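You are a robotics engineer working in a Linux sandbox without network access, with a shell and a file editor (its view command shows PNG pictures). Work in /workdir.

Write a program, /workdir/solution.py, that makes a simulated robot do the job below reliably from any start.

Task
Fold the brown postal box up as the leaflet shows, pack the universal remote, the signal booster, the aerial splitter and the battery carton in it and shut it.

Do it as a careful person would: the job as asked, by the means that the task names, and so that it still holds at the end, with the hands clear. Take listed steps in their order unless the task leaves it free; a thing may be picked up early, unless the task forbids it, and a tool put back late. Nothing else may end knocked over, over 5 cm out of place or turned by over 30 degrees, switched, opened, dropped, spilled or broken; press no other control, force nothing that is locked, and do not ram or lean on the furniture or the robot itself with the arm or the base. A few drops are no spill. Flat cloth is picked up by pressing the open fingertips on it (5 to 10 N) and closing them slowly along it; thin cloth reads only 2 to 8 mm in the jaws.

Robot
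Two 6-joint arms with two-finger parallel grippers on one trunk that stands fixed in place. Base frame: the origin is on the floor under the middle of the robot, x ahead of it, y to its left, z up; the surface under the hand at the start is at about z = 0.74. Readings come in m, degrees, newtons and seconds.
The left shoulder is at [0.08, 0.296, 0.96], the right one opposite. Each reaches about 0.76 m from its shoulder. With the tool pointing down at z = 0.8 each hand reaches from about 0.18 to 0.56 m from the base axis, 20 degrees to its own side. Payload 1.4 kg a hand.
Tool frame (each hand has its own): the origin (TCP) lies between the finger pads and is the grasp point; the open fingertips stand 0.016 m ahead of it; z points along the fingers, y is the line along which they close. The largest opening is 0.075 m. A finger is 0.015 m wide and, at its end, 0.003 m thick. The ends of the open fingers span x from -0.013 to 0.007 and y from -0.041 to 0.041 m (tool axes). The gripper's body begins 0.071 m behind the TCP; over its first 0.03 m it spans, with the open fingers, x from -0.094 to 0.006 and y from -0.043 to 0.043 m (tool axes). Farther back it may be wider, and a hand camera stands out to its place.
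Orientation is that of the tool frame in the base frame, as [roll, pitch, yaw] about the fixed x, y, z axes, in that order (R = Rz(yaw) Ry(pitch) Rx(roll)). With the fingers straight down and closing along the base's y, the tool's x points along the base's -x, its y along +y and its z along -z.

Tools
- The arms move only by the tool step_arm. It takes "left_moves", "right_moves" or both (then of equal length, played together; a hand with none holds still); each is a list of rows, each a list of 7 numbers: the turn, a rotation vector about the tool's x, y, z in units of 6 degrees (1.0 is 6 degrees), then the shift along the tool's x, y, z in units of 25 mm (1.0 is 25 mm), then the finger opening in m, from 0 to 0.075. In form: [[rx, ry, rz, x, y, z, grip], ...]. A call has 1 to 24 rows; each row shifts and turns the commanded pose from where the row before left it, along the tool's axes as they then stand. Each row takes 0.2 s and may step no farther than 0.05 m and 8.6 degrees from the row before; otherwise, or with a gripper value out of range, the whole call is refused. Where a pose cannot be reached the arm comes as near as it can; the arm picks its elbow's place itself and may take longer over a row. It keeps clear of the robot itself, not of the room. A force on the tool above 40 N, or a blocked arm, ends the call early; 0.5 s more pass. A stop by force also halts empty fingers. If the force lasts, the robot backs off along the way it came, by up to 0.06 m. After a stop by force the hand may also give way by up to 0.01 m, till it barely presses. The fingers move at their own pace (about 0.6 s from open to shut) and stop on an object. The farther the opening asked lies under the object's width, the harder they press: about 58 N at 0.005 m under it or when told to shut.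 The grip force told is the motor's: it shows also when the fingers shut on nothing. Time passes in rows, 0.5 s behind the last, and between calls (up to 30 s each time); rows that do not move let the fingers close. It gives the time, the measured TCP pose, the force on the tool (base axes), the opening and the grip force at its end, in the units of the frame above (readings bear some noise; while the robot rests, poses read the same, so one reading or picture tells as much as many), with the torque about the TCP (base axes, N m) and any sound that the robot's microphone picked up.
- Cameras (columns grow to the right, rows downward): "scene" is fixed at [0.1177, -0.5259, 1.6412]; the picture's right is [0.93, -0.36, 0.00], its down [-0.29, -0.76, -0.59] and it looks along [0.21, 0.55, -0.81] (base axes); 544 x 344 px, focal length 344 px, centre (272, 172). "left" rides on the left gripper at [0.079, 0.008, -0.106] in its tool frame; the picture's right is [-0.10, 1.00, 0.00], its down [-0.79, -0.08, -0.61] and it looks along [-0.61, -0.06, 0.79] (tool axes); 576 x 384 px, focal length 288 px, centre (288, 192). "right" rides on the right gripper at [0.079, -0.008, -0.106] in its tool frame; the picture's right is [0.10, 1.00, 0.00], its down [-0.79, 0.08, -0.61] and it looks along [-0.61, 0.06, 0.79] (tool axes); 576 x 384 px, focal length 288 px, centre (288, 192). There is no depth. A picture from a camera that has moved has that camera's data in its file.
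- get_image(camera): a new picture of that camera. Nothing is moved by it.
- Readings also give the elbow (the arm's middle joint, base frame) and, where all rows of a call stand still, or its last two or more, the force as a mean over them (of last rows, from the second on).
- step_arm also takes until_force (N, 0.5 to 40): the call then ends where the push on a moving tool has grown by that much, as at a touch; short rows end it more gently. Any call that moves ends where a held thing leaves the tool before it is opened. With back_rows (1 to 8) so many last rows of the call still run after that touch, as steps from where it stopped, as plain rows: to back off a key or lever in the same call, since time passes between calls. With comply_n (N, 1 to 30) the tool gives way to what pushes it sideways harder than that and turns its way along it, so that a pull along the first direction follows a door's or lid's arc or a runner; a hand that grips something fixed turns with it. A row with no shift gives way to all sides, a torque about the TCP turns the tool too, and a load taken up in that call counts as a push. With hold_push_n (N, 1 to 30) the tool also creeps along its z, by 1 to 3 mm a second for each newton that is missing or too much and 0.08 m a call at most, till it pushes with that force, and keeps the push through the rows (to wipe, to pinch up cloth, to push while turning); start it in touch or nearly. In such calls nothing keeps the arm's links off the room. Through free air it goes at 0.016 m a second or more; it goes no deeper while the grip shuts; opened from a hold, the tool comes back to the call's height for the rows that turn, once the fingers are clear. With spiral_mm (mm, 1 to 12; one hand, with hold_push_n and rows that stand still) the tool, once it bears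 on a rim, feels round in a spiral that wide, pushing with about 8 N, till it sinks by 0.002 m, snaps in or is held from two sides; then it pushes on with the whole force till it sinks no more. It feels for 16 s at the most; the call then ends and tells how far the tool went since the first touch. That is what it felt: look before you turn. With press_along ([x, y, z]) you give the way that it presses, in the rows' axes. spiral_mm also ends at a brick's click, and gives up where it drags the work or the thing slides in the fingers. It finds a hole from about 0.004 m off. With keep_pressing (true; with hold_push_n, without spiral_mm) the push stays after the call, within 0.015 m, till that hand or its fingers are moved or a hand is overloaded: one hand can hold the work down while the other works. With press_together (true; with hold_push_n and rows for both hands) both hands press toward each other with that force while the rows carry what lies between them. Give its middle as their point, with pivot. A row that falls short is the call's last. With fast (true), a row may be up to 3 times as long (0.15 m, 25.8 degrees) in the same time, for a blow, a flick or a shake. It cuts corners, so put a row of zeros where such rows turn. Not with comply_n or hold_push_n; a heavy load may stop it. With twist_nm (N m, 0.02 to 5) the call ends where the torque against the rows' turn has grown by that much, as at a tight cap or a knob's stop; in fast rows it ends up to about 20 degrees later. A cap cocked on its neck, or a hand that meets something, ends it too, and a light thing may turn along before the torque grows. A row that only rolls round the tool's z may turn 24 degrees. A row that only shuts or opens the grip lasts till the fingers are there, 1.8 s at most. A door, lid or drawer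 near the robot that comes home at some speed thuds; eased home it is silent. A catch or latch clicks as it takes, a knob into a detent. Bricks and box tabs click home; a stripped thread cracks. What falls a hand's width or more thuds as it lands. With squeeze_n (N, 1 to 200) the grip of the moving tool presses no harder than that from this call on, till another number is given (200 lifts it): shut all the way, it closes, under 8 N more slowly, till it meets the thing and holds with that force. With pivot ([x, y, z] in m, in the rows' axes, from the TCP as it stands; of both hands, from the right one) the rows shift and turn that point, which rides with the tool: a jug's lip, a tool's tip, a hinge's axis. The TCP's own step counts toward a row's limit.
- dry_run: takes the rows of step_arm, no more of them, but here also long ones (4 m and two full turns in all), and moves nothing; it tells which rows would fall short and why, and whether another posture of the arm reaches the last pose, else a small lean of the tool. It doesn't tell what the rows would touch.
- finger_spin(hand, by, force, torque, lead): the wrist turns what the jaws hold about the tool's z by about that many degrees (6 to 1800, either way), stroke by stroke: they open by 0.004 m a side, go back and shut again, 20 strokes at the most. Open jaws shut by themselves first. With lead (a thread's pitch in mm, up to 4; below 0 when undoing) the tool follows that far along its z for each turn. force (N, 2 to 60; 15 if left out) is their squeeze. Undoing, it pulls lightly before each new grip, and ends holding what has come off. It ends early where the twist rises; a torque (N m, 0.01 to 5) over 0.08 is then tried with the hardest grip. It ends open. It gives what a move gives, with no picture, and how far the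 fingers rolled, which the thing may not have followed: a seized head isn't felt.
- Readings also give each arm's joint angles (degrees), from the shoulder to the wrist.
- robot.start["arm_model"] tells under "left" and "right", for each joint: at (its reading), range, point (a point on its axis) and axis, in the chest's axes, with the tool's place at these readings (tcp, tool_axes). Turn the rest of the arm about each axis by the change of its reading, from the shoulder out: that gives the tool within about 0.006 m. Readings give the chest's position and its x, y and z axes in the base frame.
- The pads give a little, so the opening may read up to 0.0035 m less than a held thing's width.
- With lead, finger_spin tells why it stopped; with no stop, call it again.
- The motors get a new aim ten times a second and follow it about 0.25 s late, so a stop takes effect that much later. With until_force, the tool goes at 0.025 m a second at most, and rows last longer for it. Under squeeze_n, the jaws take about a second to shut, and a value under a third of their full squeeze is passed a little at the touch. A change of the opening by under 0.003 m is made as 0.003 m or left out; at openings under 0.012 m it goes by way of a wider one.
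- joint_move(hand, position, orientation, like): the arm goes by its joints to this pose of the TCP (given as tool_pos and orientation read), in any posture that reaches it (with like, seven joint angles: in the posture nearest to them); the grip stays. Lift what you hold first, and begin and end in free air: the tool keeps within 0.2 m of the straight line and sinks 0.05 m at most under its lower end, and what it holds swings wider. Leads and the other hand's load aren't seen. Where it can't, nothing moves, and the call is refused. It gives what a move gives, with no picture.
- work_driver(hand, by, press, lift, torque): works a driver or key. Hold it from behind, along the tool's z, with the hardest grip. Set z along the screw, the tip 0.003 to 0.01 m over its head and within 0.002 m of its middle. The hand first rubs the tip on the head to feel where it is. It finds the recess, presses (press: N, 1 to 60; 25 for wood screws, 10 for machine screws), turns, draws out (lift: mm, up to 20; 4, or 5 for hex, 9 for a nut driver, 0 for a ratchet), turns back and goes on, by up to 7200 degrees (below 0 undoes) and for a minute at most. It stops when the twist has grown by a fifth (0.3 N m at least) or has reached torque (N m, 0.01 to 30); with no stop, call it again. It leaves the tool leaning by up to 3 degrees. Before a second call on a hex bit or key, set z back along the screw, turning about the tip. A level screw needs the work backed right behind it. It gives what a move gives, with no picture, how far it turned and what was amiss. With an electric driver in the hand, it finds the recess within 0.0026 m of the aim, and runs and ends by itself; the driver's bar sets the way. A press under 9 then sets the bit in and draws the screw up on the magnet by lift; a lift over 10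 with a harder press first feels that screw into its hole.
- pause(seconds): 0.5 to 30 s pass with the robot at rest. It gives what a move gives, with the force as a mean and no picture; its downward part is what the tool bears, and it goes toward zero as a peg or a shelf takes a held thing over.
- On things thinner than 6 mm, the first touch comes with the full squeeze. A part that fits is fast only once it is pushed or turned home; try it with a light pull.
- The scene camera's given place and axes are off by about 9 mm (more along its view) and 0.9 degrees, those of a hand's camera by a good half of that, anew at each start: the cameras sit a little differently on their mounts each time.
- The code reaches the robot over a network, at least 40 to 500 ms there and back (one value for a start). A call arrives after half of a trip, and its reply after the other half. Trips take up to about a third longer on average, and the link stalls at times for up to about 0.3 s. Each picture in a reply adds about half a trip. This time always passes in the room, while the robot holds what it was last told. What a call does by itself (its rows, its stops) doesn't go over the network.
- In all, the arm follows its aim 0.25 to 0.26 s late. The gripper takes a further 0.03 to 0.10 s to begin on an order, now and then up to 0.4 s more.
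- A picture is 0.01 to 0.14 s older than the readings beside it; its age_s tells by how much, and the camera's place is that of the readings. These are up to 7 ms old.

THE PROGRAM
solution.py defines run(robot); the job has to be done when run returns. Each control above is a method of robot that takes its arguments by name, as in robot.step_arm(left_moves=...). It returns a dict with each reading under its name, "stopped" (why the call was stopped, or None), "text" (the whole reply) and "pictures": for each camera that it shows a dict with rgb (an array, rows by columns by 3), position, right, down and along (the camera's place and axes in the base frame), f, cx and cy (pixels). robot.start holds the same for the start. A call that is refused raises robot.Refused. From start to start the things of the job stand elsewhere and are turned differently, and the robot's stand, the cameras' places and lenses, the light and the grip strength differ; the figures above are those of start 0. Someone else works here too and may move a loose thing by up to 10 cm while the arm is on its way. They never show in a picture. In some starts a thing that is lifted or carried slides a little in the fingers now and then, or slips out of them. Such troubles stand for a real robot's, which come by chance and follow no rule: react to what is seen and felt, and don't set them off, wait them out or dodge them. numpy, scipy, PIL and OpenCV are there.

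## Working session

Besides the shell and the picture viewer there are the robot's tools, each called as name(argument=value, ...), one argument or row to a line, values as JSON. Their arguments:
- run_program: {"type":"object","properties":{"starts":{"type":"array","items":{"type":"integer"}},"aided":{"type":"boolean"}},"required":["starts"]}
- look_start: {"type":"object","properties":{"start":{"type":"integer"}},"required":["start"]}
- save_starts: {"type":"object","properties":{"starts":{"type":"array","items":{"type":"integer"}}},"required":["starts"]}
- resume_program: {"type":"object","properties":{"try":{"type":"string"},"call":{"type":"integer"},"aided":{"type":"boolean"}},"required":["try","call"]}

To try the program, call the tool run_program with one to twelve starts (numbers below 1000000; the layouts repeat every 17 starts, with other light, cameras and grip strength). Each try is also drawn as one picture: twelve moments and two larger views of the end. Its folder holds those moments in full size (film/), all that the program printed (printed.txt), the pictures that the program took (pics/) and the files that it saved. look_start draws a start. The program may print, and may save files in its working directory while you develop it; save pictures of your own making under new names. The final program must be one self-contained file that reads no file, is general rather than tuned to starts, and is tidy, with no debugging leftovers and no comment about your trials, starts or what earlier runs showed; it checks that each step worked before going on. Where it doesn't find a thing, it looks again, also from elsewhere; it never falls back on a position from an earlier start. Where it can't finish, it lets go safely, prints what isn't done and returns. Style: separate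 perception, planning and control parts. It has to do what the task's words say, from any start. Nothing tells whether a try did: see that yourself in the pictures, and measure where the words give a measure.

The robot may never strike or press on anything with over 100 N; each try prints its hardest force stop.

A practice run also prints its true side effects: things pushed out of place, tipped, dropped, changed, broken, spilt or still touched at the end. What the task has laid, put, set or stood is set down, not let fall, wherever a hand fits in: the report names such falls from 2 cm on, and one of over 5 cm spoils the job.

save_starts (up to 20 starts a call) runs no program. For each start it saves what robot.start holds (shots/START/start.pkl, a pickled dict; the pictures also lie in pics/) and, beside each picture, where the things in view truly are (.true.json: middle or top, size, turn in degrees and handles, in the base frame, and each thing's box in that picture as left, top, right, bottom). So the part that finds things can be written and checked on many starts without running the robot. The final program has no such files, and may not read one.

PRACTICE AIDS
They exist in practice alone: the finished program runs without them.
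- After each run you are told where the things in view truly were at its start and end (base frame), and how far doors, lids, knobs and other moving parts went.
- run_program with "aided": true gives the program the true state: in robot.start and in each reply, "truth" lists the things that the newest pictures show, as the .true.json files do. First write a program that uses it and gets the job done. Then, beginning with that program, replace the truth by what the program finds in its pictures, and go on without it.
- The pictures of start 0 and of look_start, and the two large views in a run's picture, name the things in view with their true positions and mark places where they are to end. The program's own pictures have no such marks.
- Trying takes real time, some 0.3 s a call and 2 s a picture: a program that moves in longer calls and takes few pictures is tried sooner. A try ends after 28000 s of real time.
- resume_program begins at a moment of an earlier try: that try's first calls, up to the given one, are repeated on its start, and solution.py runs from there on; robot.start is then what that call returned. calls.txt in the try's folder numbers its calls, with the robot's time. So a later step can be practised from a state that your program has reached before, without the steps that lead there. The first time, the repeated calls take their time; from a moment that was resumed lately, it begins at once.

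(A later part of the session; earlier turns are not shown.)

```bash
cd /workdir && wc -l src/*.py && cat src/job.py
```

```text
   224 src/control.py
   527 src/folding.py
    96 src/geometry.py
   169 src/handling.py
    93 src/job.py
   146 src/models.py
   464 src/perception.py
   260 src/planning.py
   145 src/surveying.py
  2124 total
from folding import *

# ======================================================================================================================
# The job
# ======================================================================================================================

ATTEMPTS = 4


def settle(w, *places):
    """Clears the way through these places and slides the box to the first of them."""
    zone = swept_zone([w.box, *places])
    for name in in_the_way(w, zone):
        set_aside(w, name, zone)
        stand_by(w, *w.arms.values())
    bring_box(w, places[0])


def far_side(w):
    settle(w, w.far_place, w.near_place)
    raise_side(w, -1)


def at_near_place(step, *arguments):
    def run_there(w):
        settle(w, w.near_place)
        step(w, *arguments)
    return run_there


def side_states(s):
    return [{named('side', s): side, named('front ear', s): ear, named('back ear', s): ear}
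            for side, ear in ((0, 0), (12, 0), (30, 0), (55, 0), (84, -33))]


def ear_states(s, end):
    return [{named('side', s): 84, ear_name(s, end): angle} for angle in (-33, 0, 25, 55, 88)]


def panel_states(name):
    return [{name: angle} for angle in (0, 12, 35, 62, 92)]


# What is done, how, and the states in which a mishap may leave the folds.
STEPS = [('looking the table over', survey, None),
         ('raising the far side', far_side, side_states(-1)),
         ('raising the near side', at_near_place(raise_side, 1), side_states(1)),
         *(('folding an ear in', at_near_place(fold_ear, s, end), ear_states(s, end)) for end in (-1, 1) for s in (-1, 1)),
         ('squaring the sides', at_near_place(square_sides), [{'side+': 82, 'side-': 82}]),
         ('folding and locking the front wall', at_near_place(fold_front), FRONT_STATES),
         ("folding the lid's near wing", at_near_place(fold_wing, 1), panel_states('wing+')),
         ("folding the lid's far wing", at_near_place(fold_wing, -1), panel_states('wing-')),
         ("folding the lid's flap", at_near_place(fold_flap), panel_states('flap')),
         *((f'packing the {name}', partial(pack, name=name), [{}]) for name in THINGS),
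         ('shutting the lid', at_near_place(shut_lid), LID_STATES)]


def free_hands(w):
    """Puts back what a hand still holds and takes both hands clear of the work."""
    if w.carrying and holds(w):
        set_down(w, w.places[w.carrying])
    w.carrying = None
    w.withdraw()
    w.rise(*w.arms.values(), height=0.16)
    stand_by(w, *w.arms.values())


def carry_out(w, text, step, states):
    """Does a step, after a mishap once more from a fresh look. Returns whether it is done."""
    for attempt in range(ATTEMPTS):
        try:
            if attempt and states:
                find_box_again(w, states)
            step(w)
            return True
        except (Trouble, w.robot.Refused) as trouble:
            print(f'{text}: {trouble}')
        for _ in range(3):
            try:
                free_hands(w)
                break
            except (Trouble, w.robot.Refused) as trouble:
                print(f'freeing the hands: {trouble}')
    return False


def run(robot):
    w = Workplace(robot)
    for k, step in enumerate(STEPS):
        if not carry_out(w, *step):
            print('Not done:', '; '.join(text for text, _, _ in STEPS[k:]))
            return
    print('The box is folded, packed and shut.')
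```

```bash
cd /workdir && cat src/folding.py
```

```text
from handling import *

# ======================================================================================================================
# Steps: folding the box
# ======================================================================================================================


class Hold:
    """A shut hand that presses the box down at a spot while the other one works."""

    def __init__(self, w, arm, spot, tilt=32, push=20):
        self.w, self.arm, self.spot, self.push = w, arm, spot, push
        self.R = tool(EX, EY if arm is w.front_hand else -EY, tilt)

    def at(self, height, push=0.0):
        return self.w.aim(self.spot + vec(z=height), self.R, grip=0, force=vec(z=-push))

    def press(self):
        self.w.move({self.arm: self.at(12)})
        self.w.move({self.arm: [self.at(3), self.at(3, self.push)]}, step=0.006)

    def ease(self):
        self.w.move({self.arm: [self.at(3), self.at(12)]}, step=0.01)

    def __enter__(self):
        self.w.travel({self.arm: self.at(75)})
        self.press()
        return self

    def __exit__(self, trouble, *_):
        if trouble is None:
            self.ease()
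            self.w.move({self.arm: [self.at(70), Aim(shifted(self.at(100).T, -0.04 * self.at(0).T[:3, 2] * [1, 1, 0]))]})


def slide_box(w, goal, push=10):
    """Slides the box over the table under one fingertip of each hand."""
    spots = {w.front_hand: (vec(22, -32, 3), tool(EX, EY, 25)), w.lid_hand: (vec(20, 190, 3), tool(EX, -EY, 20))}
    if w.packed:
        spots = {w.front_hand: (vec(20, 105, 3), tool(EX, EY, 22)), w.lid_hand: (vec(20, 245, 3), tool(EX, -EY, 22))}

    def aims(frame, height=0, force=0.0, ahead=None):
        result = {}
        for arm, (spot, R) in spots.items():
            place = apply(frame, (spot + vec(z=height)) * MM)
            drag = 0 if ahead is None else 0.6 * unit(apply(ahead, spot * MM) - place + 1e-9)
            result[arm] = w.aim(apply(inv(w.box), place) / MM, w.box[:3, :3].T @ goal[:3, :3] @ R, grip=0)
            result[arm].force = force * (drag - EZ)
        return result

    def through(*stages):
        return {arm: [stage[arm] for stage in stages] for arm in spots}

    w.rise(*spots)
    w.travel(aims(w.box, 75), rest=2)
    w.look(w.lid_hand)
    start, (distance, angle) = w.box, gap(w.box, goal)
    shares = np.linspace(0, 1, int(max(distance / 0.012, angle / 3)) + 2)[1:]
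    w.move(aims(start, 9))
    w.move(through(aims(start), aims(start, force=push)), step=0.006)
    w.move(through(*[aims(blend(start, goal, t), 0, push, blend(start, goal, t + 0.01)) for t in shares]), step=0.015, rest=2)
    w.move(through(aims(goal, force=push), aims(goal), aims(goal, 9)), step=0.01)
    w.move(aims(goal, 140), rest=2)
    w.box = goal
    try:
        w.look(w.lid_hand, slide=(0.01, 2.5))
    except Trouble:
        find_box_again(w)


def bring_box(w, goal):
    """Slides the box to a place. The fingertips slip on it, so they are led a little beyond."""
    middle, lost = vec(20, 80) * MM, vec()
    for slid in range(6):
        distance, angle = gap(w.box, goal)
        if max(distance / 0.016, angle / 5) < (1.8 if w.packed else 0.75 if slid else 1):
            return
        centre, way = apply(goal, middle), unit(apply(goal, middle) - apply(w.box, middle) + 1e-9)
        turn = rot(EZ, np.clip(0.45 * wrap(heading(goal[:, 1]) - heading(w.box[:, 1])), -10, 10))
        target = pose(centre - turn @ centre + way * np.clip(0.55 * lost @ way, 0, 0.012), turn) @ goal
        slide_box(w, target)
        lost = apply(target, middle) - apply(w.box, middle)
    if gap(w.box, goal)[0] > 0.03 or gap(w.box, goal)[1] > 8:
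        raise Trouble('the box does not slide to its place')


def lift_edge(w, arm, name, edge, inward, along, top=24, push=29):
    """Gives a flat panel a first bend: one finger pins the card down while the other pinches its edge and rolls it up."""
    def at(roll, opening, grip, force, z=3, inset=72):
        R = tool(along, -inward, roll)
        return w.aim(edge + inward * inset + vec(z=z), R, pad(R, -inward, (opening + 3) * MM), grip * MM, vec(z=-force))

    rows = [(-3.4, 73, 72), (-2.8, 71, 69), (-2.2, 70, 66), (-1.6, 70, 63), (-1, 70, 60), (0, 70, 57), (2, 70, 0), (5, 69, 0)]
    rows += [(roll, 69 - roll ** 2 / 150, 0) for roll in np.linspace(5, top, int(top / 4.5))[1:]]
    for dip in (0.8, 2.0, 3.0, 4.0):      # a finger that has ridden over the edge is set lower
        w.travel({arm: at(-3, 75, 75, 0, 75, 74)})
        for z in (16, 10):
            w.move({arm: at(-3, 75, 75, 0, z, 74)}, rest=2)
            w.look(arm)
        w.move({arm: [at(-3, 75, 75, 0, inset=74), at(-4 - dip, 75, 75, push, inset=74)]}, step=0.004)
        w.move({arm: [at(roll - dip * (1 - roll / top), opening, grip, push) for roll, opening, grip in rows]}, squeeze_n=15)
        slipped = arm.opening < 0.05
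        w.move({arm: [at(top, 70, 75, push / 2, 3, 70), at(top, 75, 75, 0, 3, 70), at(top - 5, 75, 75, 0, 12, 68),
                      at(20, 75, 75, 0, 22, 70), at(28, 75, 75, 0, 20, 100)]}, rest=2, squeeze_n=200)
        w.expect({name: 0}, 5)
        w.look(arm, [{name: angle} for angle in (0, 12, 26)], slide=(0.008, 2.0) if slipped else (0.002, 0.7))
        if w.folds[name] > (9 if slipped else 6):
            return
    raise Trouble(f'the edge of the {name} does not come up')


class Panel:
    """A side, a wing or the flap: a panel that is raised by a finger's pad and bent well past its angle."""

    def __init__(self, w, name, arm, hinge, inward, depth, along):
        self.w, self.name, self.arm, self.hinge, self.inward, self.depth, self.along = w, name, arm, hinge, inward, depth, along
        self.R = tool(along, inward, 8) if name == 'flap' else tool(along, 8 * inward - 15 * along, 17)
        self.point = pad(self.R, inward)

    def start(self):
        """The first bend, unless the panel has it already."""
        edge = self.hinge - self.inward * self.depth - self.along * (0 if self.name == 'flap' else 7)
        if self.w.folds[self.name] <= 6:
            lift_edge(self.w, self.arm, self.name, edge, self.inward, self.along)
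        else:
            self.w.travel({self.arm: self.beside(self.w.folds[self.name], -60, 9)})

    def beside(self, angle, overlap, back=0.0, push=0.0):
        """The pad on the panel's edge, its end reaching `overlap` below it."""
        c, s = cos_sin(angle)
        place = self.hinge - self.inward * (self.depth * c + 1.5 * s + back) + vec(z=1.5 + max(self.depth * s - overlap, 0.5))
        return self.w.aim(place, self.R, self.point, OPEN, self.inward * push)

    def on(self, angle, push=0.0, back=0.0):
        """The finger on the panel's outer face."""
        spot = (self.hinge - self.inward * (self.depth - 11))[:2]
        place, normal = against(self.name, {**self.w.folds, self.name: angle}, spot, self.R, self.point)
        return self.w.aim(place - back * normal, self.R, self.point, OPEN, normal * push)

    def ready(self):
        if self.w.folds[self.name] < 45:
            self.w.move({self.arm: self.beside(self.w.folds[self.name], -15, 9)})

    def bend(self, angle, push, rest):
        """Raises the panel, bends it to that angle for `rest` rows and lets it spring back."""
        w, arm, start = self.w, self.arm, self.w.folds[self.name]
        if start < 70:
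            w.move({arm: [self.beside(start, -15, 9), self.beside(start, 0, 9)]}, rest=2)
            w.look(arm)
            start = w.folds[self.name]
            overlap = min(14, self.depth * cos_sin(start)[1] - 1)
            w.move({arm: self.beside(start, overlap + 2, 7)}, rest=2)
            way = [self.beside(start, overlap + 2, 2), self.beside(start, overlap, 0, 4)]
            way += [self.beside(a, np.interp(a, [start, start + 40], [overlap, 14]), 0, 4) for a in np.arange(start + 7, 80, 9)]
        else:
            w.move({arm: self.beside(start - 10, -20, 10)})
            way = [self.beside(start - 10, 14, 10)]
        way += [self.on(a, np.interp(a, [90, 135, max(angle, 136)], [4, 6, push])) for a in np.linspace(90, angle, 8)]
        w.move({arm: way}, step=0.012, rest=rest)
        w.move({arm: [self.on(a, 0, 3) for a in np.arange(angle - 10, 85, -15)] + [self.on(78, 0, 8)]}, step=0.015)

    def measure(self, expected):
        """The panel's angle, from where its top edge stands out against the table."""
        w = self.w
        w.move({self.arm: [self.beside(78, -45, 8),
                           w.aim(self.hinge + self.inward * 45 + self.along * 10 + vec(z=100), tool(self.along))]}, rest=2)
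        w.expect({self.name: expected}, 8)
        w.look(self.arm, [{self.name: angle} for angle in (expected, 60, 30, 8)], slide=(0.002, 0.7))
        return w.folds[self.name]


def raise_side(w, s):
    side = Panel(w, named('side', s), w.front_hand, vec(s * 101.5, -25), vec(-s), 49.3, -EY)
    w.travel({w.lid_hand: w.aim(vec(20, 150, 110), tool(EX, -EY, 32), grip=0)})
    side.start()
    side.ready()
    with Hold(w, w.lid_hand, vec(10, 55)):
        for angle, push, rest in ((156, 20, 14), (160, 25, 20), (163, 28, 24)):
            side.bend(angle, push, rest)
            w.expect({named('front ear', s): -33, named('back ear', s): -33}, 8)
            if side.measure(87) > 82:
                return
    raise Trouble(f'the {side.name} does not stay up')


def ear_name(s, end):
    return named('front ear' if end < 0 else 'back ear', s)


def fold_ear(w, s, end, top=160):
    """Sweeps an ear round into the box with the outer finger's pad; the inner finger passes wide of its end."""
    name, side = ear_name(s, end), named('side', s)
    arm, spot = (w.front_hand, vec(20, 60)) if end < 0 else (w.lid_hand, vec(22, -32))

    def at(angle, up=0.0, push=0.0):
        lean = np.interp(angle, [50, 150], [5, -14]) + np.interp(angle, [30, 70, 110, 150], [0, 1, 1, 0]) * (90 - w.folds[side])
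        R = rot(EY, s * lean) @ tool(end * EY, -end * EY, 38)
        opening = np.interp(angle, [-30, 10], [0.065, 0.042])
        point = pad(R, vec(-s), opening)
        touch = (s * 116, end * np.interp(angle, [10, 60, 110, 150], [122, 117, 117, 121]))
        place, normal = against(name, {**w.folds, name: angle}, touch, R, point)
        return w.aim(place + vec(z=up), R, point, opening, normal * push)

    def measure():
        w.travel({arm: at(95, 70)}, rest=2)
        shot = w.look(arm, [{name: angle} for angle in (88, 45, 10, -33)])
        w.expect({name: find_fold(shot, inv(w.box) @ shot.camera, w.folds, name, np.arange(-44, 125, 3))}, 3)

    def sweep():
        first = max(w.folds[name] - 25, -55)
        angles = np.r_[np.arange(first + 15, 100, 14), np.linspace(100, top, 6)]
        w.travel({arm: at(first, 60)}, rest=2)
        w.look(arm)
        w.move({arm: [at(first)] + [at(a, push=np.interp(a, [-40, 0, 160], [0, 1.5, 3])) for a in angles]}, step=0.015, rest=3)
        w.move({arm: [at(top - back, up) for back, up in ((15, 5), (35, 12), (55, 25), (65, 70))]}, step=0.02)
        w.expect({side: w.folds[side] - 4, name: 10}, 5)

    w.rise(arm)
    w.travel({arm: w.aim(vec(0, end * 170, 120), tool(end * EY, -end * EY, 20))})
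    with Hold(w, w.other(arm), spot):
        if w.folds[name] > 0:
            measure()
        for _ in range(3):
            if w.folds[name] <= 72:
                sweep()
                measure()
        w.rise(arm)
    if w.folds[name] <= 72:
        raise Trouble(f'the {name} does not stay in')


def square_side(w, arm, s):
    """Nudges a side, which the ears have drawn outward, upright again."""
    R = tool(EY, -EY, 30)

    def at(x, z, push=0.0):
        return w.aim(vec(s * x, 25, z), R, pad(R, vec(-s), 0.04), 0.04, vec(-s * push))

    w.move({arm: [at(122, 85), at(122, 33)]})
    w.move({arm: [at(108, 33), at(101, 33, 3)]}, step=0.008, rest=3)
    w.move({arm: [at(118, 33), at(118, 85)]})
    w.expect({named('side', s): 88}, 4)


def square_sides(w):
    arm = w.lid_hand
    view = w.aim(vec(0, 90, 170), tool(EY), grip=OPEN)
    w.travel({arm: view})
    with Hold(w, w.front_hand, vec(22, -30)):
        todo = (1, -1)
        for _ in range(3):
            for s in todo:
                square_side(w, arm, s)
            w.travel({arm: view}, rest=2)
            w.look(arm)
            todo = [s for s in (1, -1) if w.folds[named('side', s)] < 84]
            if not todo:
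                return
    raise Trouble('the sides lean outward')


FRONT_STATES = [dict(front=front, rim=rim, inner=inner) for front, rim, inner in (
    (0, 0, 0), (0, 5, 9), (25, 8, 12), (45, 15, 20), (50, 40, 15), (52, 51, 64), (70, 60, 80), (89, 90, 89))]


def at_front(w, y, z, tilt, opening, force=(0, 0, 0), grip=None, x=12):
    """The front hand with the end of its inner finger at y, z."""
    R = tool(EX, EY, tilt)
    return w.aim(vec(x, y, z), R, pad(R, -EY, opening * MM), opening * MM if grip is None else grip, force)


def scoop_front(w, arm, opening):
    """Gets a fingertip under the front wall's free end and raises the wall, opening the jaws. Returns the way back."""
    def rising(angle, back=0.0, up=0.0, push=0.0):
        T = panel_poses({**w.folds, 'front': angle})['inner']
        _, y, z = apply(T, vec(0, -162 + 4 * (opening > 0), -6) * MM) / MM
        tilt, wide = np.interp(angle, [30, 90], [35, 44 if opening else 22]), np.interp(angle, [45, 88], [0, opening])
        return at_front(w, y - back, max(z, 2) + up, tilt, wide, T[:3, 2] * push)

    start = max(w.folds['front'] - 10, 0)
    w.move({arm: [rising(start, 42, 50), rising(start, 38, 6)]}, rest=2)
    w.look(arm)
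    w.move({arm: [rising(start, 33), rising(start, 13)] + [rising(a, push=2.5) for a in np.linspace(start + 10, 88, 9)]},
           step=0.015, rest=1)
    return [rising(70), rising(50), rising(32, 10), rising(32, 15, 60)]


def crease_rim(w, arm):
    """Takes the inner wall and the rim between the pads and turns them together, so that the rim's own crease gives."""
    def at(rim, back=0.0, grip=0.0):
        poses = panel_poses({**w.folds, 'front': 47, 'rim': rim})
        return w.aim(apply(poses['rim'], vec(12, -132.5 - back, 1.5) * MM) / MM, tool(EX, EY, 43 - rim), grip=grip,
                     force=-poses['front'][:3, 2] * np.interp(rim, [10, 40], [0, 3]))

    w.move({arm: at(10, 72, 0.05)}, rest=2)
    w.expect({'front': 41, 'rim': w.folds['rim'] + 2, 'inner': w.folds['inner'] + 3}, 4)
    w.look(arm)
    w.move({arm: [at(10, 10, 0.05), at(10, 0, 0.03), at(10, 0, 0.016)]}, step=0.015, rest=1)
    w.move({arm: at(10)}, rest=3)
    w.move({arm: [at(rim) for rim in np.linspace(16, 64, 9)]}, rest=3)
    w.move({arm: [at(45), at(30), at(30, 0, 0.04)]}, rest=2)
    w.move({arm: at(30, 75, 0.04)})
    w.expect({'front': 40, 'rim': 28, 'inner': 9}, 5)


def roll_front(w, arm):
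    """Raises the front wall and, with the outer finger against it, rolls its upper part over the ears."""
    def rolling(angle, outer):
        (c, s), off = cos_sin(angle), np.interp(angle, [0, 90], [5, 1.5])
        y, z = -79 + 29 * s - off * c, 53 + 29 * c + off * s
        span = y - outer, z - 37
        return at_front(w, y, z, heading(span), np.hypot(*span), vec(0, c, -s) * 5 + vec(y=2))

    if w.folds['rim'] < 20:
        w.move({arm: scoop_front(w, arm, 0)})
        crease_rim(w, arm)
    scoop_front(w, arm, 56)
    rows = ((30, -108), (45, -96), (60, -88), (75, -86), (86, -86))
    w.move({arm: [rolling(*row) for row in rows if row[0] > w.folds['rim'] + w.folds['inner'] - 5]}, step=0.006, rest=1)


def right_front(w, arm):
    """Pushes a front wall that is rolled over, but has sprung outward, upright between the open fingers."""
    def at(angle, up=0.0, push=0.0):
        (c, s), (across, rise) = cos_sin(angle), 75 * np.array(cos_sin(36))
        return at_front(w, -81.7 - 34 * c - 3 * s + across, 34 * s + rise + up, 36, 75, vec(y=push))

    start = max(w.folds['front'] - 22, 15)
    w.move({arm: [at(start, 50), at(start)]}, rest=2)
    w.move({arm: [at(a, 0, 4) for a in np.linspace(start + 15, 90, 6)] + [at_front(w, -46, 66, 32, 47, (0, 2, -2))]}, step=0.01, rest=1)


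def tuck_front(w, arm):
    """Folds the inner wall down between the fingers."""
    at = partial(at_front, w)
    w.move({arm: [at(-46, 50, 22, 44, (0, 0, -5)), at(-46, 40, 16, 40, (0, 0, -5))]}, step=0.004, rest=1)
    if arm.force[2] > 18:
        raise Trouble('the inner wall does not fold down')
    w.move({arm: [at(-46, 25, 8, 38, (0, 0, -4)), at(-47, 10, 0, 36, (0, 0, -2))]}, step=0.005, rest=2)
    w.move({arm: [at(-55, 10, 0, 28), at(-61, 10, 0, 22)]}, step=0.003, rest=2)


def lock_front(w, arm, hold):
    """Clamps the double wall, strokes the tabs down into their slots and presses them home from above."""
    def around(z, opening, push=0.0, grip=None):
        return at_front(w, wall + opening / 2, z, 0, opening, (0, 0, -push), grip, x)

    def on_top(z, push=0.0):
        return w.aim(vec(12, wall + 4, z), tool(unit(EX + EY)), grip=0, force=vec(z=-push))

    x, wall = 12, -78.3
    w.move({arm: around(11, 9.8, grip=0)}, step=0.003, rest=5)
    if not 0.005 < arm.opening < 0.012:
        raise Trouble('the double wall is not between the fingers')
    wall = apply(inv(w.box), apply(arm.pose(), TIP))[1] / MM
    let_go(w, arm, 0.017)
    w.move({arm: around(18, 17)}, rest=1)
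    w.move({arm: around(18, 9.8, grip=0)}, rest=7, squeeze_n=14)
    w.move({arm: around(9, 9.8, 20, grip=0)}, step=0.003, rest=3)
    w.move({arm: around(11, 9.8, grip=0)}, rest=1)
    let_go(w, arm, 0.022 if w.clicks >= 2 else 0.017)
    if w.clicks < 2:        # stiff creases: the jaws only guide the wall while the other hand bears on its top
        x, top = -45, Hold(w, hold.arm, vec(70, wall - 6, 51), tilt=73, push=19)
        between = w.aim(vec(50, 0, 75), tool(EX, -EY, 50))
        w.move({arm: around(16, 17)}, step=0.01, rest=2)
        hold.ease()
        w.move({hold.arm: [between, top.at(30)]}, rest=2)
        top.press()
        for opening, push in ((10.5, 23), (10.5, 27), (14, 27), (9, 27), (9, 31)):
            if w.clicks < 2:
                w.move({arm: around(14, opening), hold.arm: top.at(2, push)}, step=0.005, rest=6)
        top.ease()
        w.move({hold.arm: [top.at(30), between]})
        hold.press()
        let_go(w, arm, 0.022)
    if w.clicks < 2:
        raise Trouble('the tabs of the front wall do not click home')
    w.move({arm: around(72, 22)}, step=0.015, rest=2)
    w.move({arm: on_top(68)}, rest=2)
    w.move({arm: [on_top(54), on_top(52, 12), on_top(52, 25)]}, step=0.004, rest=3)
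    w.move({arm: [on_top(54), on_top(72)]}, rest=1)
    w.rise(arm)


def front_is_locked(w):
    return w.clicks >= 2 and w.folds['front'] > 80 and w.folds['rim'] + w.folds['inner'] > 165


def fold_front(w):
    arm = w.front_hand
    if front_is_locked(w):
        return
    w.clicks = 0
    w.travel({w.lid_hand: w.aim(vec(20, 150, 110), tool(EX, -EY, 32), grip=0)})
    if w.folds['front'] + w.folds['rim'] + w.folds['inner'] <= 6:
        lift_edge(w, arm, 'inner', vec(18, -185.3), EY, EX, top=33)
    w.travel({arm: at_front(w, -190, 45 + 90 * cos_sin(w.folds['front'])[1], 30, 0)})
    with Hold(w, w.lid_hand, vec(20, 15)) as hold:
        (roll_front if w.folds['rim'] + w.folds['inner'] < 80 else right_front)(w, arm)
        tuck_front(w, arm)
        lock_front(w, arm, hold)
    w.expect(dict.fromkeys(('side+', 'side-', 'front ear+', 'front ear-'), 89), 2)
    w.expect(FRONT_STATES[-1], 3)
    stand_by(w, w.lid_hand)
    look_over(w, arm, -20, FRONT_STATES[-4:])
    if not front_is_locked(w):
        raise Trouble('the tabs of the front wall are not home')


def fold_lid_panel(w, panel, attempts, expected, least):
    w.travel({w.front_hand: w.aim(vec(15, 60, 130), tool(EX, EY, 32), grip=0)})
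    panel.start()
    panel.ready()
    with Hold(w, w.front_hand, vec(15, 150)):
        for attempt in attempts:
            panel.bend(*attempt)
            if panel.measure(expected) > least:
                return
    raise Trouble(f'the {panel.name} does not stay up')


def fold_wing(w, s):
    wing = Panel(w, named('wing', s), w.lid_hand, vec(s * 96.8, 238), vec(-s), 41.6, EY)
    fold_lid_panel(w, wing, ((165, 11, 10), (168, 14, 18), (172, 18, 24)), 95, 91)


def fold_flap(w):
    """The flap is left short of square: it then presses on the front wall from inside and keeps the lid shut."""
    flap = Panel(w, 'flap', w.lid_hand, vec(15, 283.5), -EY, 41.5, EX)
    fold_lid_panel(w, flap, ((128, 6, 6), (134, 6, 8), (142, 7, 10)), 68, 60)


# ======================================================================================================================
# Steps: shutting the lid
# ======================================================================================================================

LID_STATES = [dict(back=back, lid=lid, flap=flap) for back, lid, flap in (
    (88, 92, 88), (86, 84, 80), (80, 65, 68), (65, 50, 68), (50, 40, 68), (32, 18, 66), (13, 7, 66), (0, 0, 66))]


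def swing_lid(w, arm):
    """Swings the lid up by a wing and back, which leaves it far enough off the table for a finger to get under it."""
    def at(angle, grip, up=0):
        back = np.interp(angle, [0, 20, 50, 90], [0, 13, 32, 54])
        wing = panel_poses({**w.folds, 'back': back, 'lid': angle - back})['wing+']
        return w.aim(apply(wing, vec(116, 228, 1.5) * MM) / MM + vec(z=up), tool(EY, -EY, 34 - angle), grip=grip)

    w.travel({arm: at(0, 0.04, 50)}, rest=2)
    w.look(arm)
    w.move({arm: [at(0, 0.04), at(0, 0)]}, rest=4)
    w.move({arm: [at(a, 0) for a in np.linspace(6, 52, 8)]}, step=0.025, rest=3)
    w.move({arm: [at(a, 0) for a in np.linspace(52, 20, 5)] + [at(20, 0.04)]}, step=0.025, rest=3)
    w.move({arm: at(20, 0.04, 90)}, rest=1)
    w.expect({'back': 13, 'lid': 7}, 4)
    w.expect({'wing+': w.folds['wing+'] - 3}, 4)


def sweep_lid(w, arm):
    """Gets under the lid and sweeps it over: the back wall comes upright and the lid hangs over the box."""
    R = tool(EX, -EY, 45)

    def under(back, lid, spot):
        place, normal = against('lid', {**w.folds, 'back': back, 'lid': lid}, (0, spot), R, TIP)
        return w.aim(place, R, grip=0, force=normal)

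    rows = [(13, 7, 262), (22, 13, 262), (32, 18, 262), (43, 24, 260), (56, 28, 255), (68, 28, 235), (78, 30, 215),
            (85, 37, 212), (88, 47, 212), (88, 58, 212)]
    way = [under(*row) for row in rows if row[0] + row[1] > min(w.folds['back'] + w.folds['lid'] - 35, 90)]
    w.travel({arm: w.aim(vec(0, 318, 140), R, grip=0)}, rest=1)
    if len(way) == len(rows):
        way = [w.aim(vec(0, 312, 40), R), w.aim(vec(0, 305, 7), R), w.aim(vec(0, 275, 6), R)] + way
    w.move({arm: way}, step=0.025, rest=1)
    w.expect({'back': 89}, 2)
    w.expect({'lid': 55}, 5)


def astride(w, lid, flap, lever=28, push=(0, 0), up=0.0):
    """One finger's end on the lid and the other's on the flap, for these fold angles."""
    poses = panel_poses({**w.folds, 'back': 88.5, 'lid': lid, 'flap': flap})
    upper, lower = (apply(poses[name], vec(0, y) * MM) / MM + vec(z=up) for name, y in (('lid', 263.5), ('flap', 283.5 + lever)))
    span = upper - lower
    return w.aim(upper - span / 2, tool(EX, EY, heading(span[1:])), grip=np.linalg.norm(span) * MM, force=(0, push[0], -push[1]))


def shut_lid(w):
    front, back = w.front_hand, w.lid_hand
    stand_by(w, back)
    rim = Hold(w, front, vec(0, -79.5, 49), tilt=42, push=14)
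    w.travel({front: rim.at(50)}, rest=2)
    w.look(front)
    rim.__enter__()
    if w.folds['back'] + w.folds['lid'] < 16:
        swing_lid(w, back)
    sweep_lid(w, back)

    upright = tool(EX, EY, 25)
    w.move({front: [rim.at(3), w.aim(rim.spot + vec(0, -15, 12), rim.R), w.aim(vec(0, -125, 100), upright),
                    w.aim(vec(0, -110, 165), upright, grip=0.05)]}, step=0.025, rest=2)
    w.look(front)
    w.move({front: [astride(w, 55, 60, 38, up=25)] + [astride(w, lid, 60, 33, (0, 1)) for lid in (56, 61, 66)]}, step=0.01, rest=2)
    w.expect({'lid': 66}, 4)

    def behind(y, z, push=0.0):
        return w.aim(vec(0, y, z), tool(EX, -EY, 22), force=vec(z=-push))

    w.move({back: [Aim(shifted(back.pose(), w.box[:3, :3] @ vec(0, 0.08, 0.02))), behind(135, 70), behind(116, 22)]}, rest=2)
    w.look(back)
    w.move({back: [behind(95, 7), behind(80, 5), behind(80, 0), behind(80, 0, 20)]}, step=0.008, rest=1)

    w.move({front: [astride(w, 66, flap, 28, (push, 1)) for flap, push in ((68, 0), (78, 1), (88, 2.5), (98, 4), (108, 5), (120, 6))]},
           step=0.006, rest=3)
    w.move({front: [astride(w, *row) for row in ((70, 120, 28, (6, 1.5)), (74, 118, 27, (6, 1.5)), (78, 116, 25, (6, 2)),
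                                                 (80.5, 112, 21, (6, 3)), (83, 106, 16, (6, 4)))]}, step=0.008, rest=2)
    w.move({front: [astride(w, *row) for row in ((83.5, 75, 18, (2, 4)), (84, 45, 26, (0, 4)), (85, 20, 36, (0, 4)))]},
           step=0.008, rest=2)
    w.move({front: [astride(w, lid, 20, 38, (0, 4)) for lid in (88, 92)]}, step=0.006, rest=4)
    w.move({front: [astride(w, 92, 20, 38, up=up) for up in (5, 30, 90)]}, step=0.015)
    w.move({back: [behind(80, 0), behind(100, 12), behind(150, 110)]}, step=0.02)
    check_lid(w)


def check_lid(w):
    stand_by(w, *w.arms.values())
    w.expect(LID_STATES[0], 6)
    look_over(w, w.lid_hand, 40, LID_STATES)
    if w.folds['back'] < 80 or w.folds['back'] + w.folds['lid'] < 175:
        raise Trouble('the lid does not stay shut')
```

```bash
cd /workdir && sed -i 's/    rim.__enter__()/    rim.press()/' src/folding.py && grep -n "rim.press" src/folding.py && cat tmp/sv.py && ls tmp/*.py && sed -n '/^def find_thing/,/^def /p' src/perception.py && sed -n '/^def bare_metal/,/^def /p' src/perception.py && sed -n '/^def find_shape/,/^def /p' src/perception.py
```

```text
491:    rim.press()
import sys; sys.path.insert(0,'/workdir/src')
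from job import *
import os
if os.path.exists("/workdir/tmp/v.png"): os.remove("/workdir/tmp/v.png")
import pickle
np.set_printoptions(precision=1,suppress=True,linewidth=200)
def shots(run):
    S={s.n:s for s in pickle.load(open(f'/workdir/runs/{run}/shots.pkl','rb'))}
    for s in S.values():
        if s.rgb.ndim==1: s.rgb=cv2.imdecode(s.rgb,1)[...,::-1].copy()
    try: W=state(run,max(pickle.load(open(f'/workdir/runs/{run}/states.pkl','rb'))))
    except Exception: W=None
    for s in S.values():
        if not hasattr(s,'hidden') and s.name in SIDE: s.hidden=filled_in(W.arms[s.name].hidden)
    return S
def state(run,k):
    return pickle.loads(pickle.load(open(f'/workdir/runs/{run}/states.pkl','rb'))[k][1])
def tile(ims,cols,out,scale=1):
    ims=[cv2.resize(i,None,fx=scale,fy=scale,interpolation=cv2.INTER_AREA) for i in ims]
    while len(ims)%cols: ims.append(ims[0]*0)
    cv2.imwrite(out,np.vstack([np.hstack(ims[i:i+cols]) for i in range(0,len(ims),cols)])[...,::-1])
if __name__=='__main__':
    ims=[]
    for a in sys.argv[3:]:
        run,ns=a.split(':'); S=shots(run)
        for n in ns.split(','):
            im=S[int(n)].rgb.copy(); cv2.putText(im,f'{run[4:]} {n}',(5,18),0,.6,(255,255,0),2); ims.append(im)
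    tile(ims,int(sys.argv[1]),'/workdir/tmp/v.png',float(sys.argv[2]))
tmp/cal.py
tmp/cal2.py
tmp/cmp.py
tmp/crop.py
tmp/ds.py
tmp/e.py
tmp/e1.py
tmp/ears.py
tmp/earsim.py
tmp/ed.py
tmp/ev.py
tmp/final.py
tmp/fing.py
tmp/fing2.py
tmp/fit0.py
tmp/fit1.py
tmp/fit2.py
tmp/flex.py
tmp/folding_keep.py
tmp/fronts.py
tmp/gr.py
tmp/h.py
tmp/lay.py
tmp/lifts.py
tmp/m2.py
tmp/mk.py
tmp/mkset.py
tmp/mock.py
tmp/mont.py
tmp/ortho.py
tmp/ortho2.py
tmp/ov.py
tmp/reachmap.py
tmp/rehearse.py
tmp/relook.py
tmp/show.py
tmp/shut_ok.py
tmp/st.py
tmp/st2.py
tmp/stiff.py
tmp/sv.py
tmp/t.py
tmp/t1.py
tmp/t10.py
tmp/t11.py
tmp/t12.py
tmp/t2.py
tmp/t3.py
tmp/t4.py
tmp/t5.py
tmp/t6.py
tmp/t7.py
tmp/t8.py
tmp/t9.py
tmp/tips.py
tmp/two.py
tmp/viewmap.py
tmp/zone.py
def find_thing(shot, name, hidden, level=TABLE):
    """The best sighting in one picture of a thing that lies flat at that level, or None."""
    seen = find_shape(shot, name, thing_mask(shot, name), THINGS[name].seen, hidden, level)
    if seen is None and name == 'aerial splitter':      # it may have fallen on its label
        seen = find_shape(shot, name, bare_metal(shot), block(26, 48, 9, 17), hidden, level)
    return seen


def find_shape(shot, name, mask, shape, hidden, level):
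def bare_metal(shot):
    """The grey areas that border on brass."""
    rgb = shot.colours(0.5) + 4
    r, g, b = np.moveaxis(rgb, -1, 0)
    grey = (np.ptp(rgb, axis=2) < 0.17 * g) & (r + g + b > shot.level)
    _, blobs = cv2.connectedComponents(cv2.morphologyEx(grey.astype(np.uint8), cv2.MORPH_OPEN, np.ones((3, 3))))
    brass = cv2.dilate(((g > 0.6 * r) & (r > g) & (g > 2.0 * b) & (r > 0.3 * shot.level)).astype(np.uint8), np.ones((9, 9))) > 0
    return (blobs > 0) & np.isin(blobs, blobs[brass])


def is_remote(shot, blob, blind):
def find_shape(shot, name, mask, shape, hidden, level):
    """Fits a lying block to the blobs of a mask."""
    blind = hidden.copy()
    blind[[0, -1]] = blind[:, [0, -1]] = True
    near_blind = cv2.dilate(blind.astype(np.uint8), np.ones((5, 5))) > 0
    mask = (mask & ~blind).astype(np.uint8)
    mask = cv2.morphologyEx(mask, cv2.MORPH_CLOSE, np.ones((1, 1) if name == 'aerial splitter' else (5, 5)))
    if name == 'universal remote':      # the card's cut edges are as dark, but thin
        mask = cv2.morphologyEx(ndimage.binary_fill_holes(mask).astype(np.uint8), cv2.MORPH_OPEN, np.ones((7, 7)))

    def hull(x):
        corners = shot.project(shot.camera, apply(lying(x[0] * MM, x[1] * MM, x[2], level), shape))
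        return cv2.convexHull(corners.astype(np.float32))[:, 0], corners

    def filled(polygon):
        return cv2.fillConvexPoly(np.zeros_like(mask), np.round(polygon * 16).astype(np.int32), 1, shift=4) > 0

    def residuals(x):
        corners = hull(x)[1]
        a = corners[cv2.convexHull(corners.astype(np.float32), returnPoints=False)[:, 0]]
        sides = np.roll(a, -1, 0) - a
        normals = sides[:, ::-1] * [1, -1] / np.linalg.norm(sides, axis=1)[:, None]
        return np.r_[((rim[:, None] - a) * normals).sum(2).max(1) + 0.5, (x - guess) / 30]

    best = None
    for contour in cv2.findContours(mask, cv2.RETR_EXTERNAL, cv2.CHAIN_APPROX_NONE)[0]:
        if len(contour) < 16:
            continue
        pixels = contour[:, 0]
        rays = shot.rays(shot.camera, pixels)
        if rays[:, 2].max() > -0.2:
            continue
        spots = shot.camera[:2, 3] + rays[:, :2] * (level + shape[:, 2].mean() - shot.camera[2, 3]) / rays[:, 2:]
        middle, size, angle = cv2.minAreaRect((spots / MM).astype(np.float32))
        if not 0.5 < max(size) * MM / np.ptp(shape, axis=0).max() < 2.2:
            continue
        blob = filled(cv2.convexHull(pixels)[:, 0]) & ~blind
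        rim = pixels[~near_blind[pixels[:, 1], pixels[:, 0]]][::max(1, len(pixels) // 120)]
        if len(rim) < 12 or not on_table(middle) or name == 'universal remote' and not is_remote(shot, blob, blind):
            continue
        for turn in (0, 45, 90, 135):
            guess = x = np.array([*middle, angle + turn])
            for scale in (4.0, 1.0):
                x, _ = least_squares(residuals, x, len(rim), scale, rounds=4)
            model = filled(hull(x)[0]) & ~blind
            overlap = (model & blob).sum() / (model | blob).sum()
            if overlap > (best[0] if best else 0.5):
                place = lying(x[0] * MM, x[1] * MM, x[2], level)
                best = overlap, place, model.sum() / cv2.contourArea(hull(x)[0]), model.sum()
    return Sighting(*best) if best and Sighting(*best).quality > 1.5 else None
```

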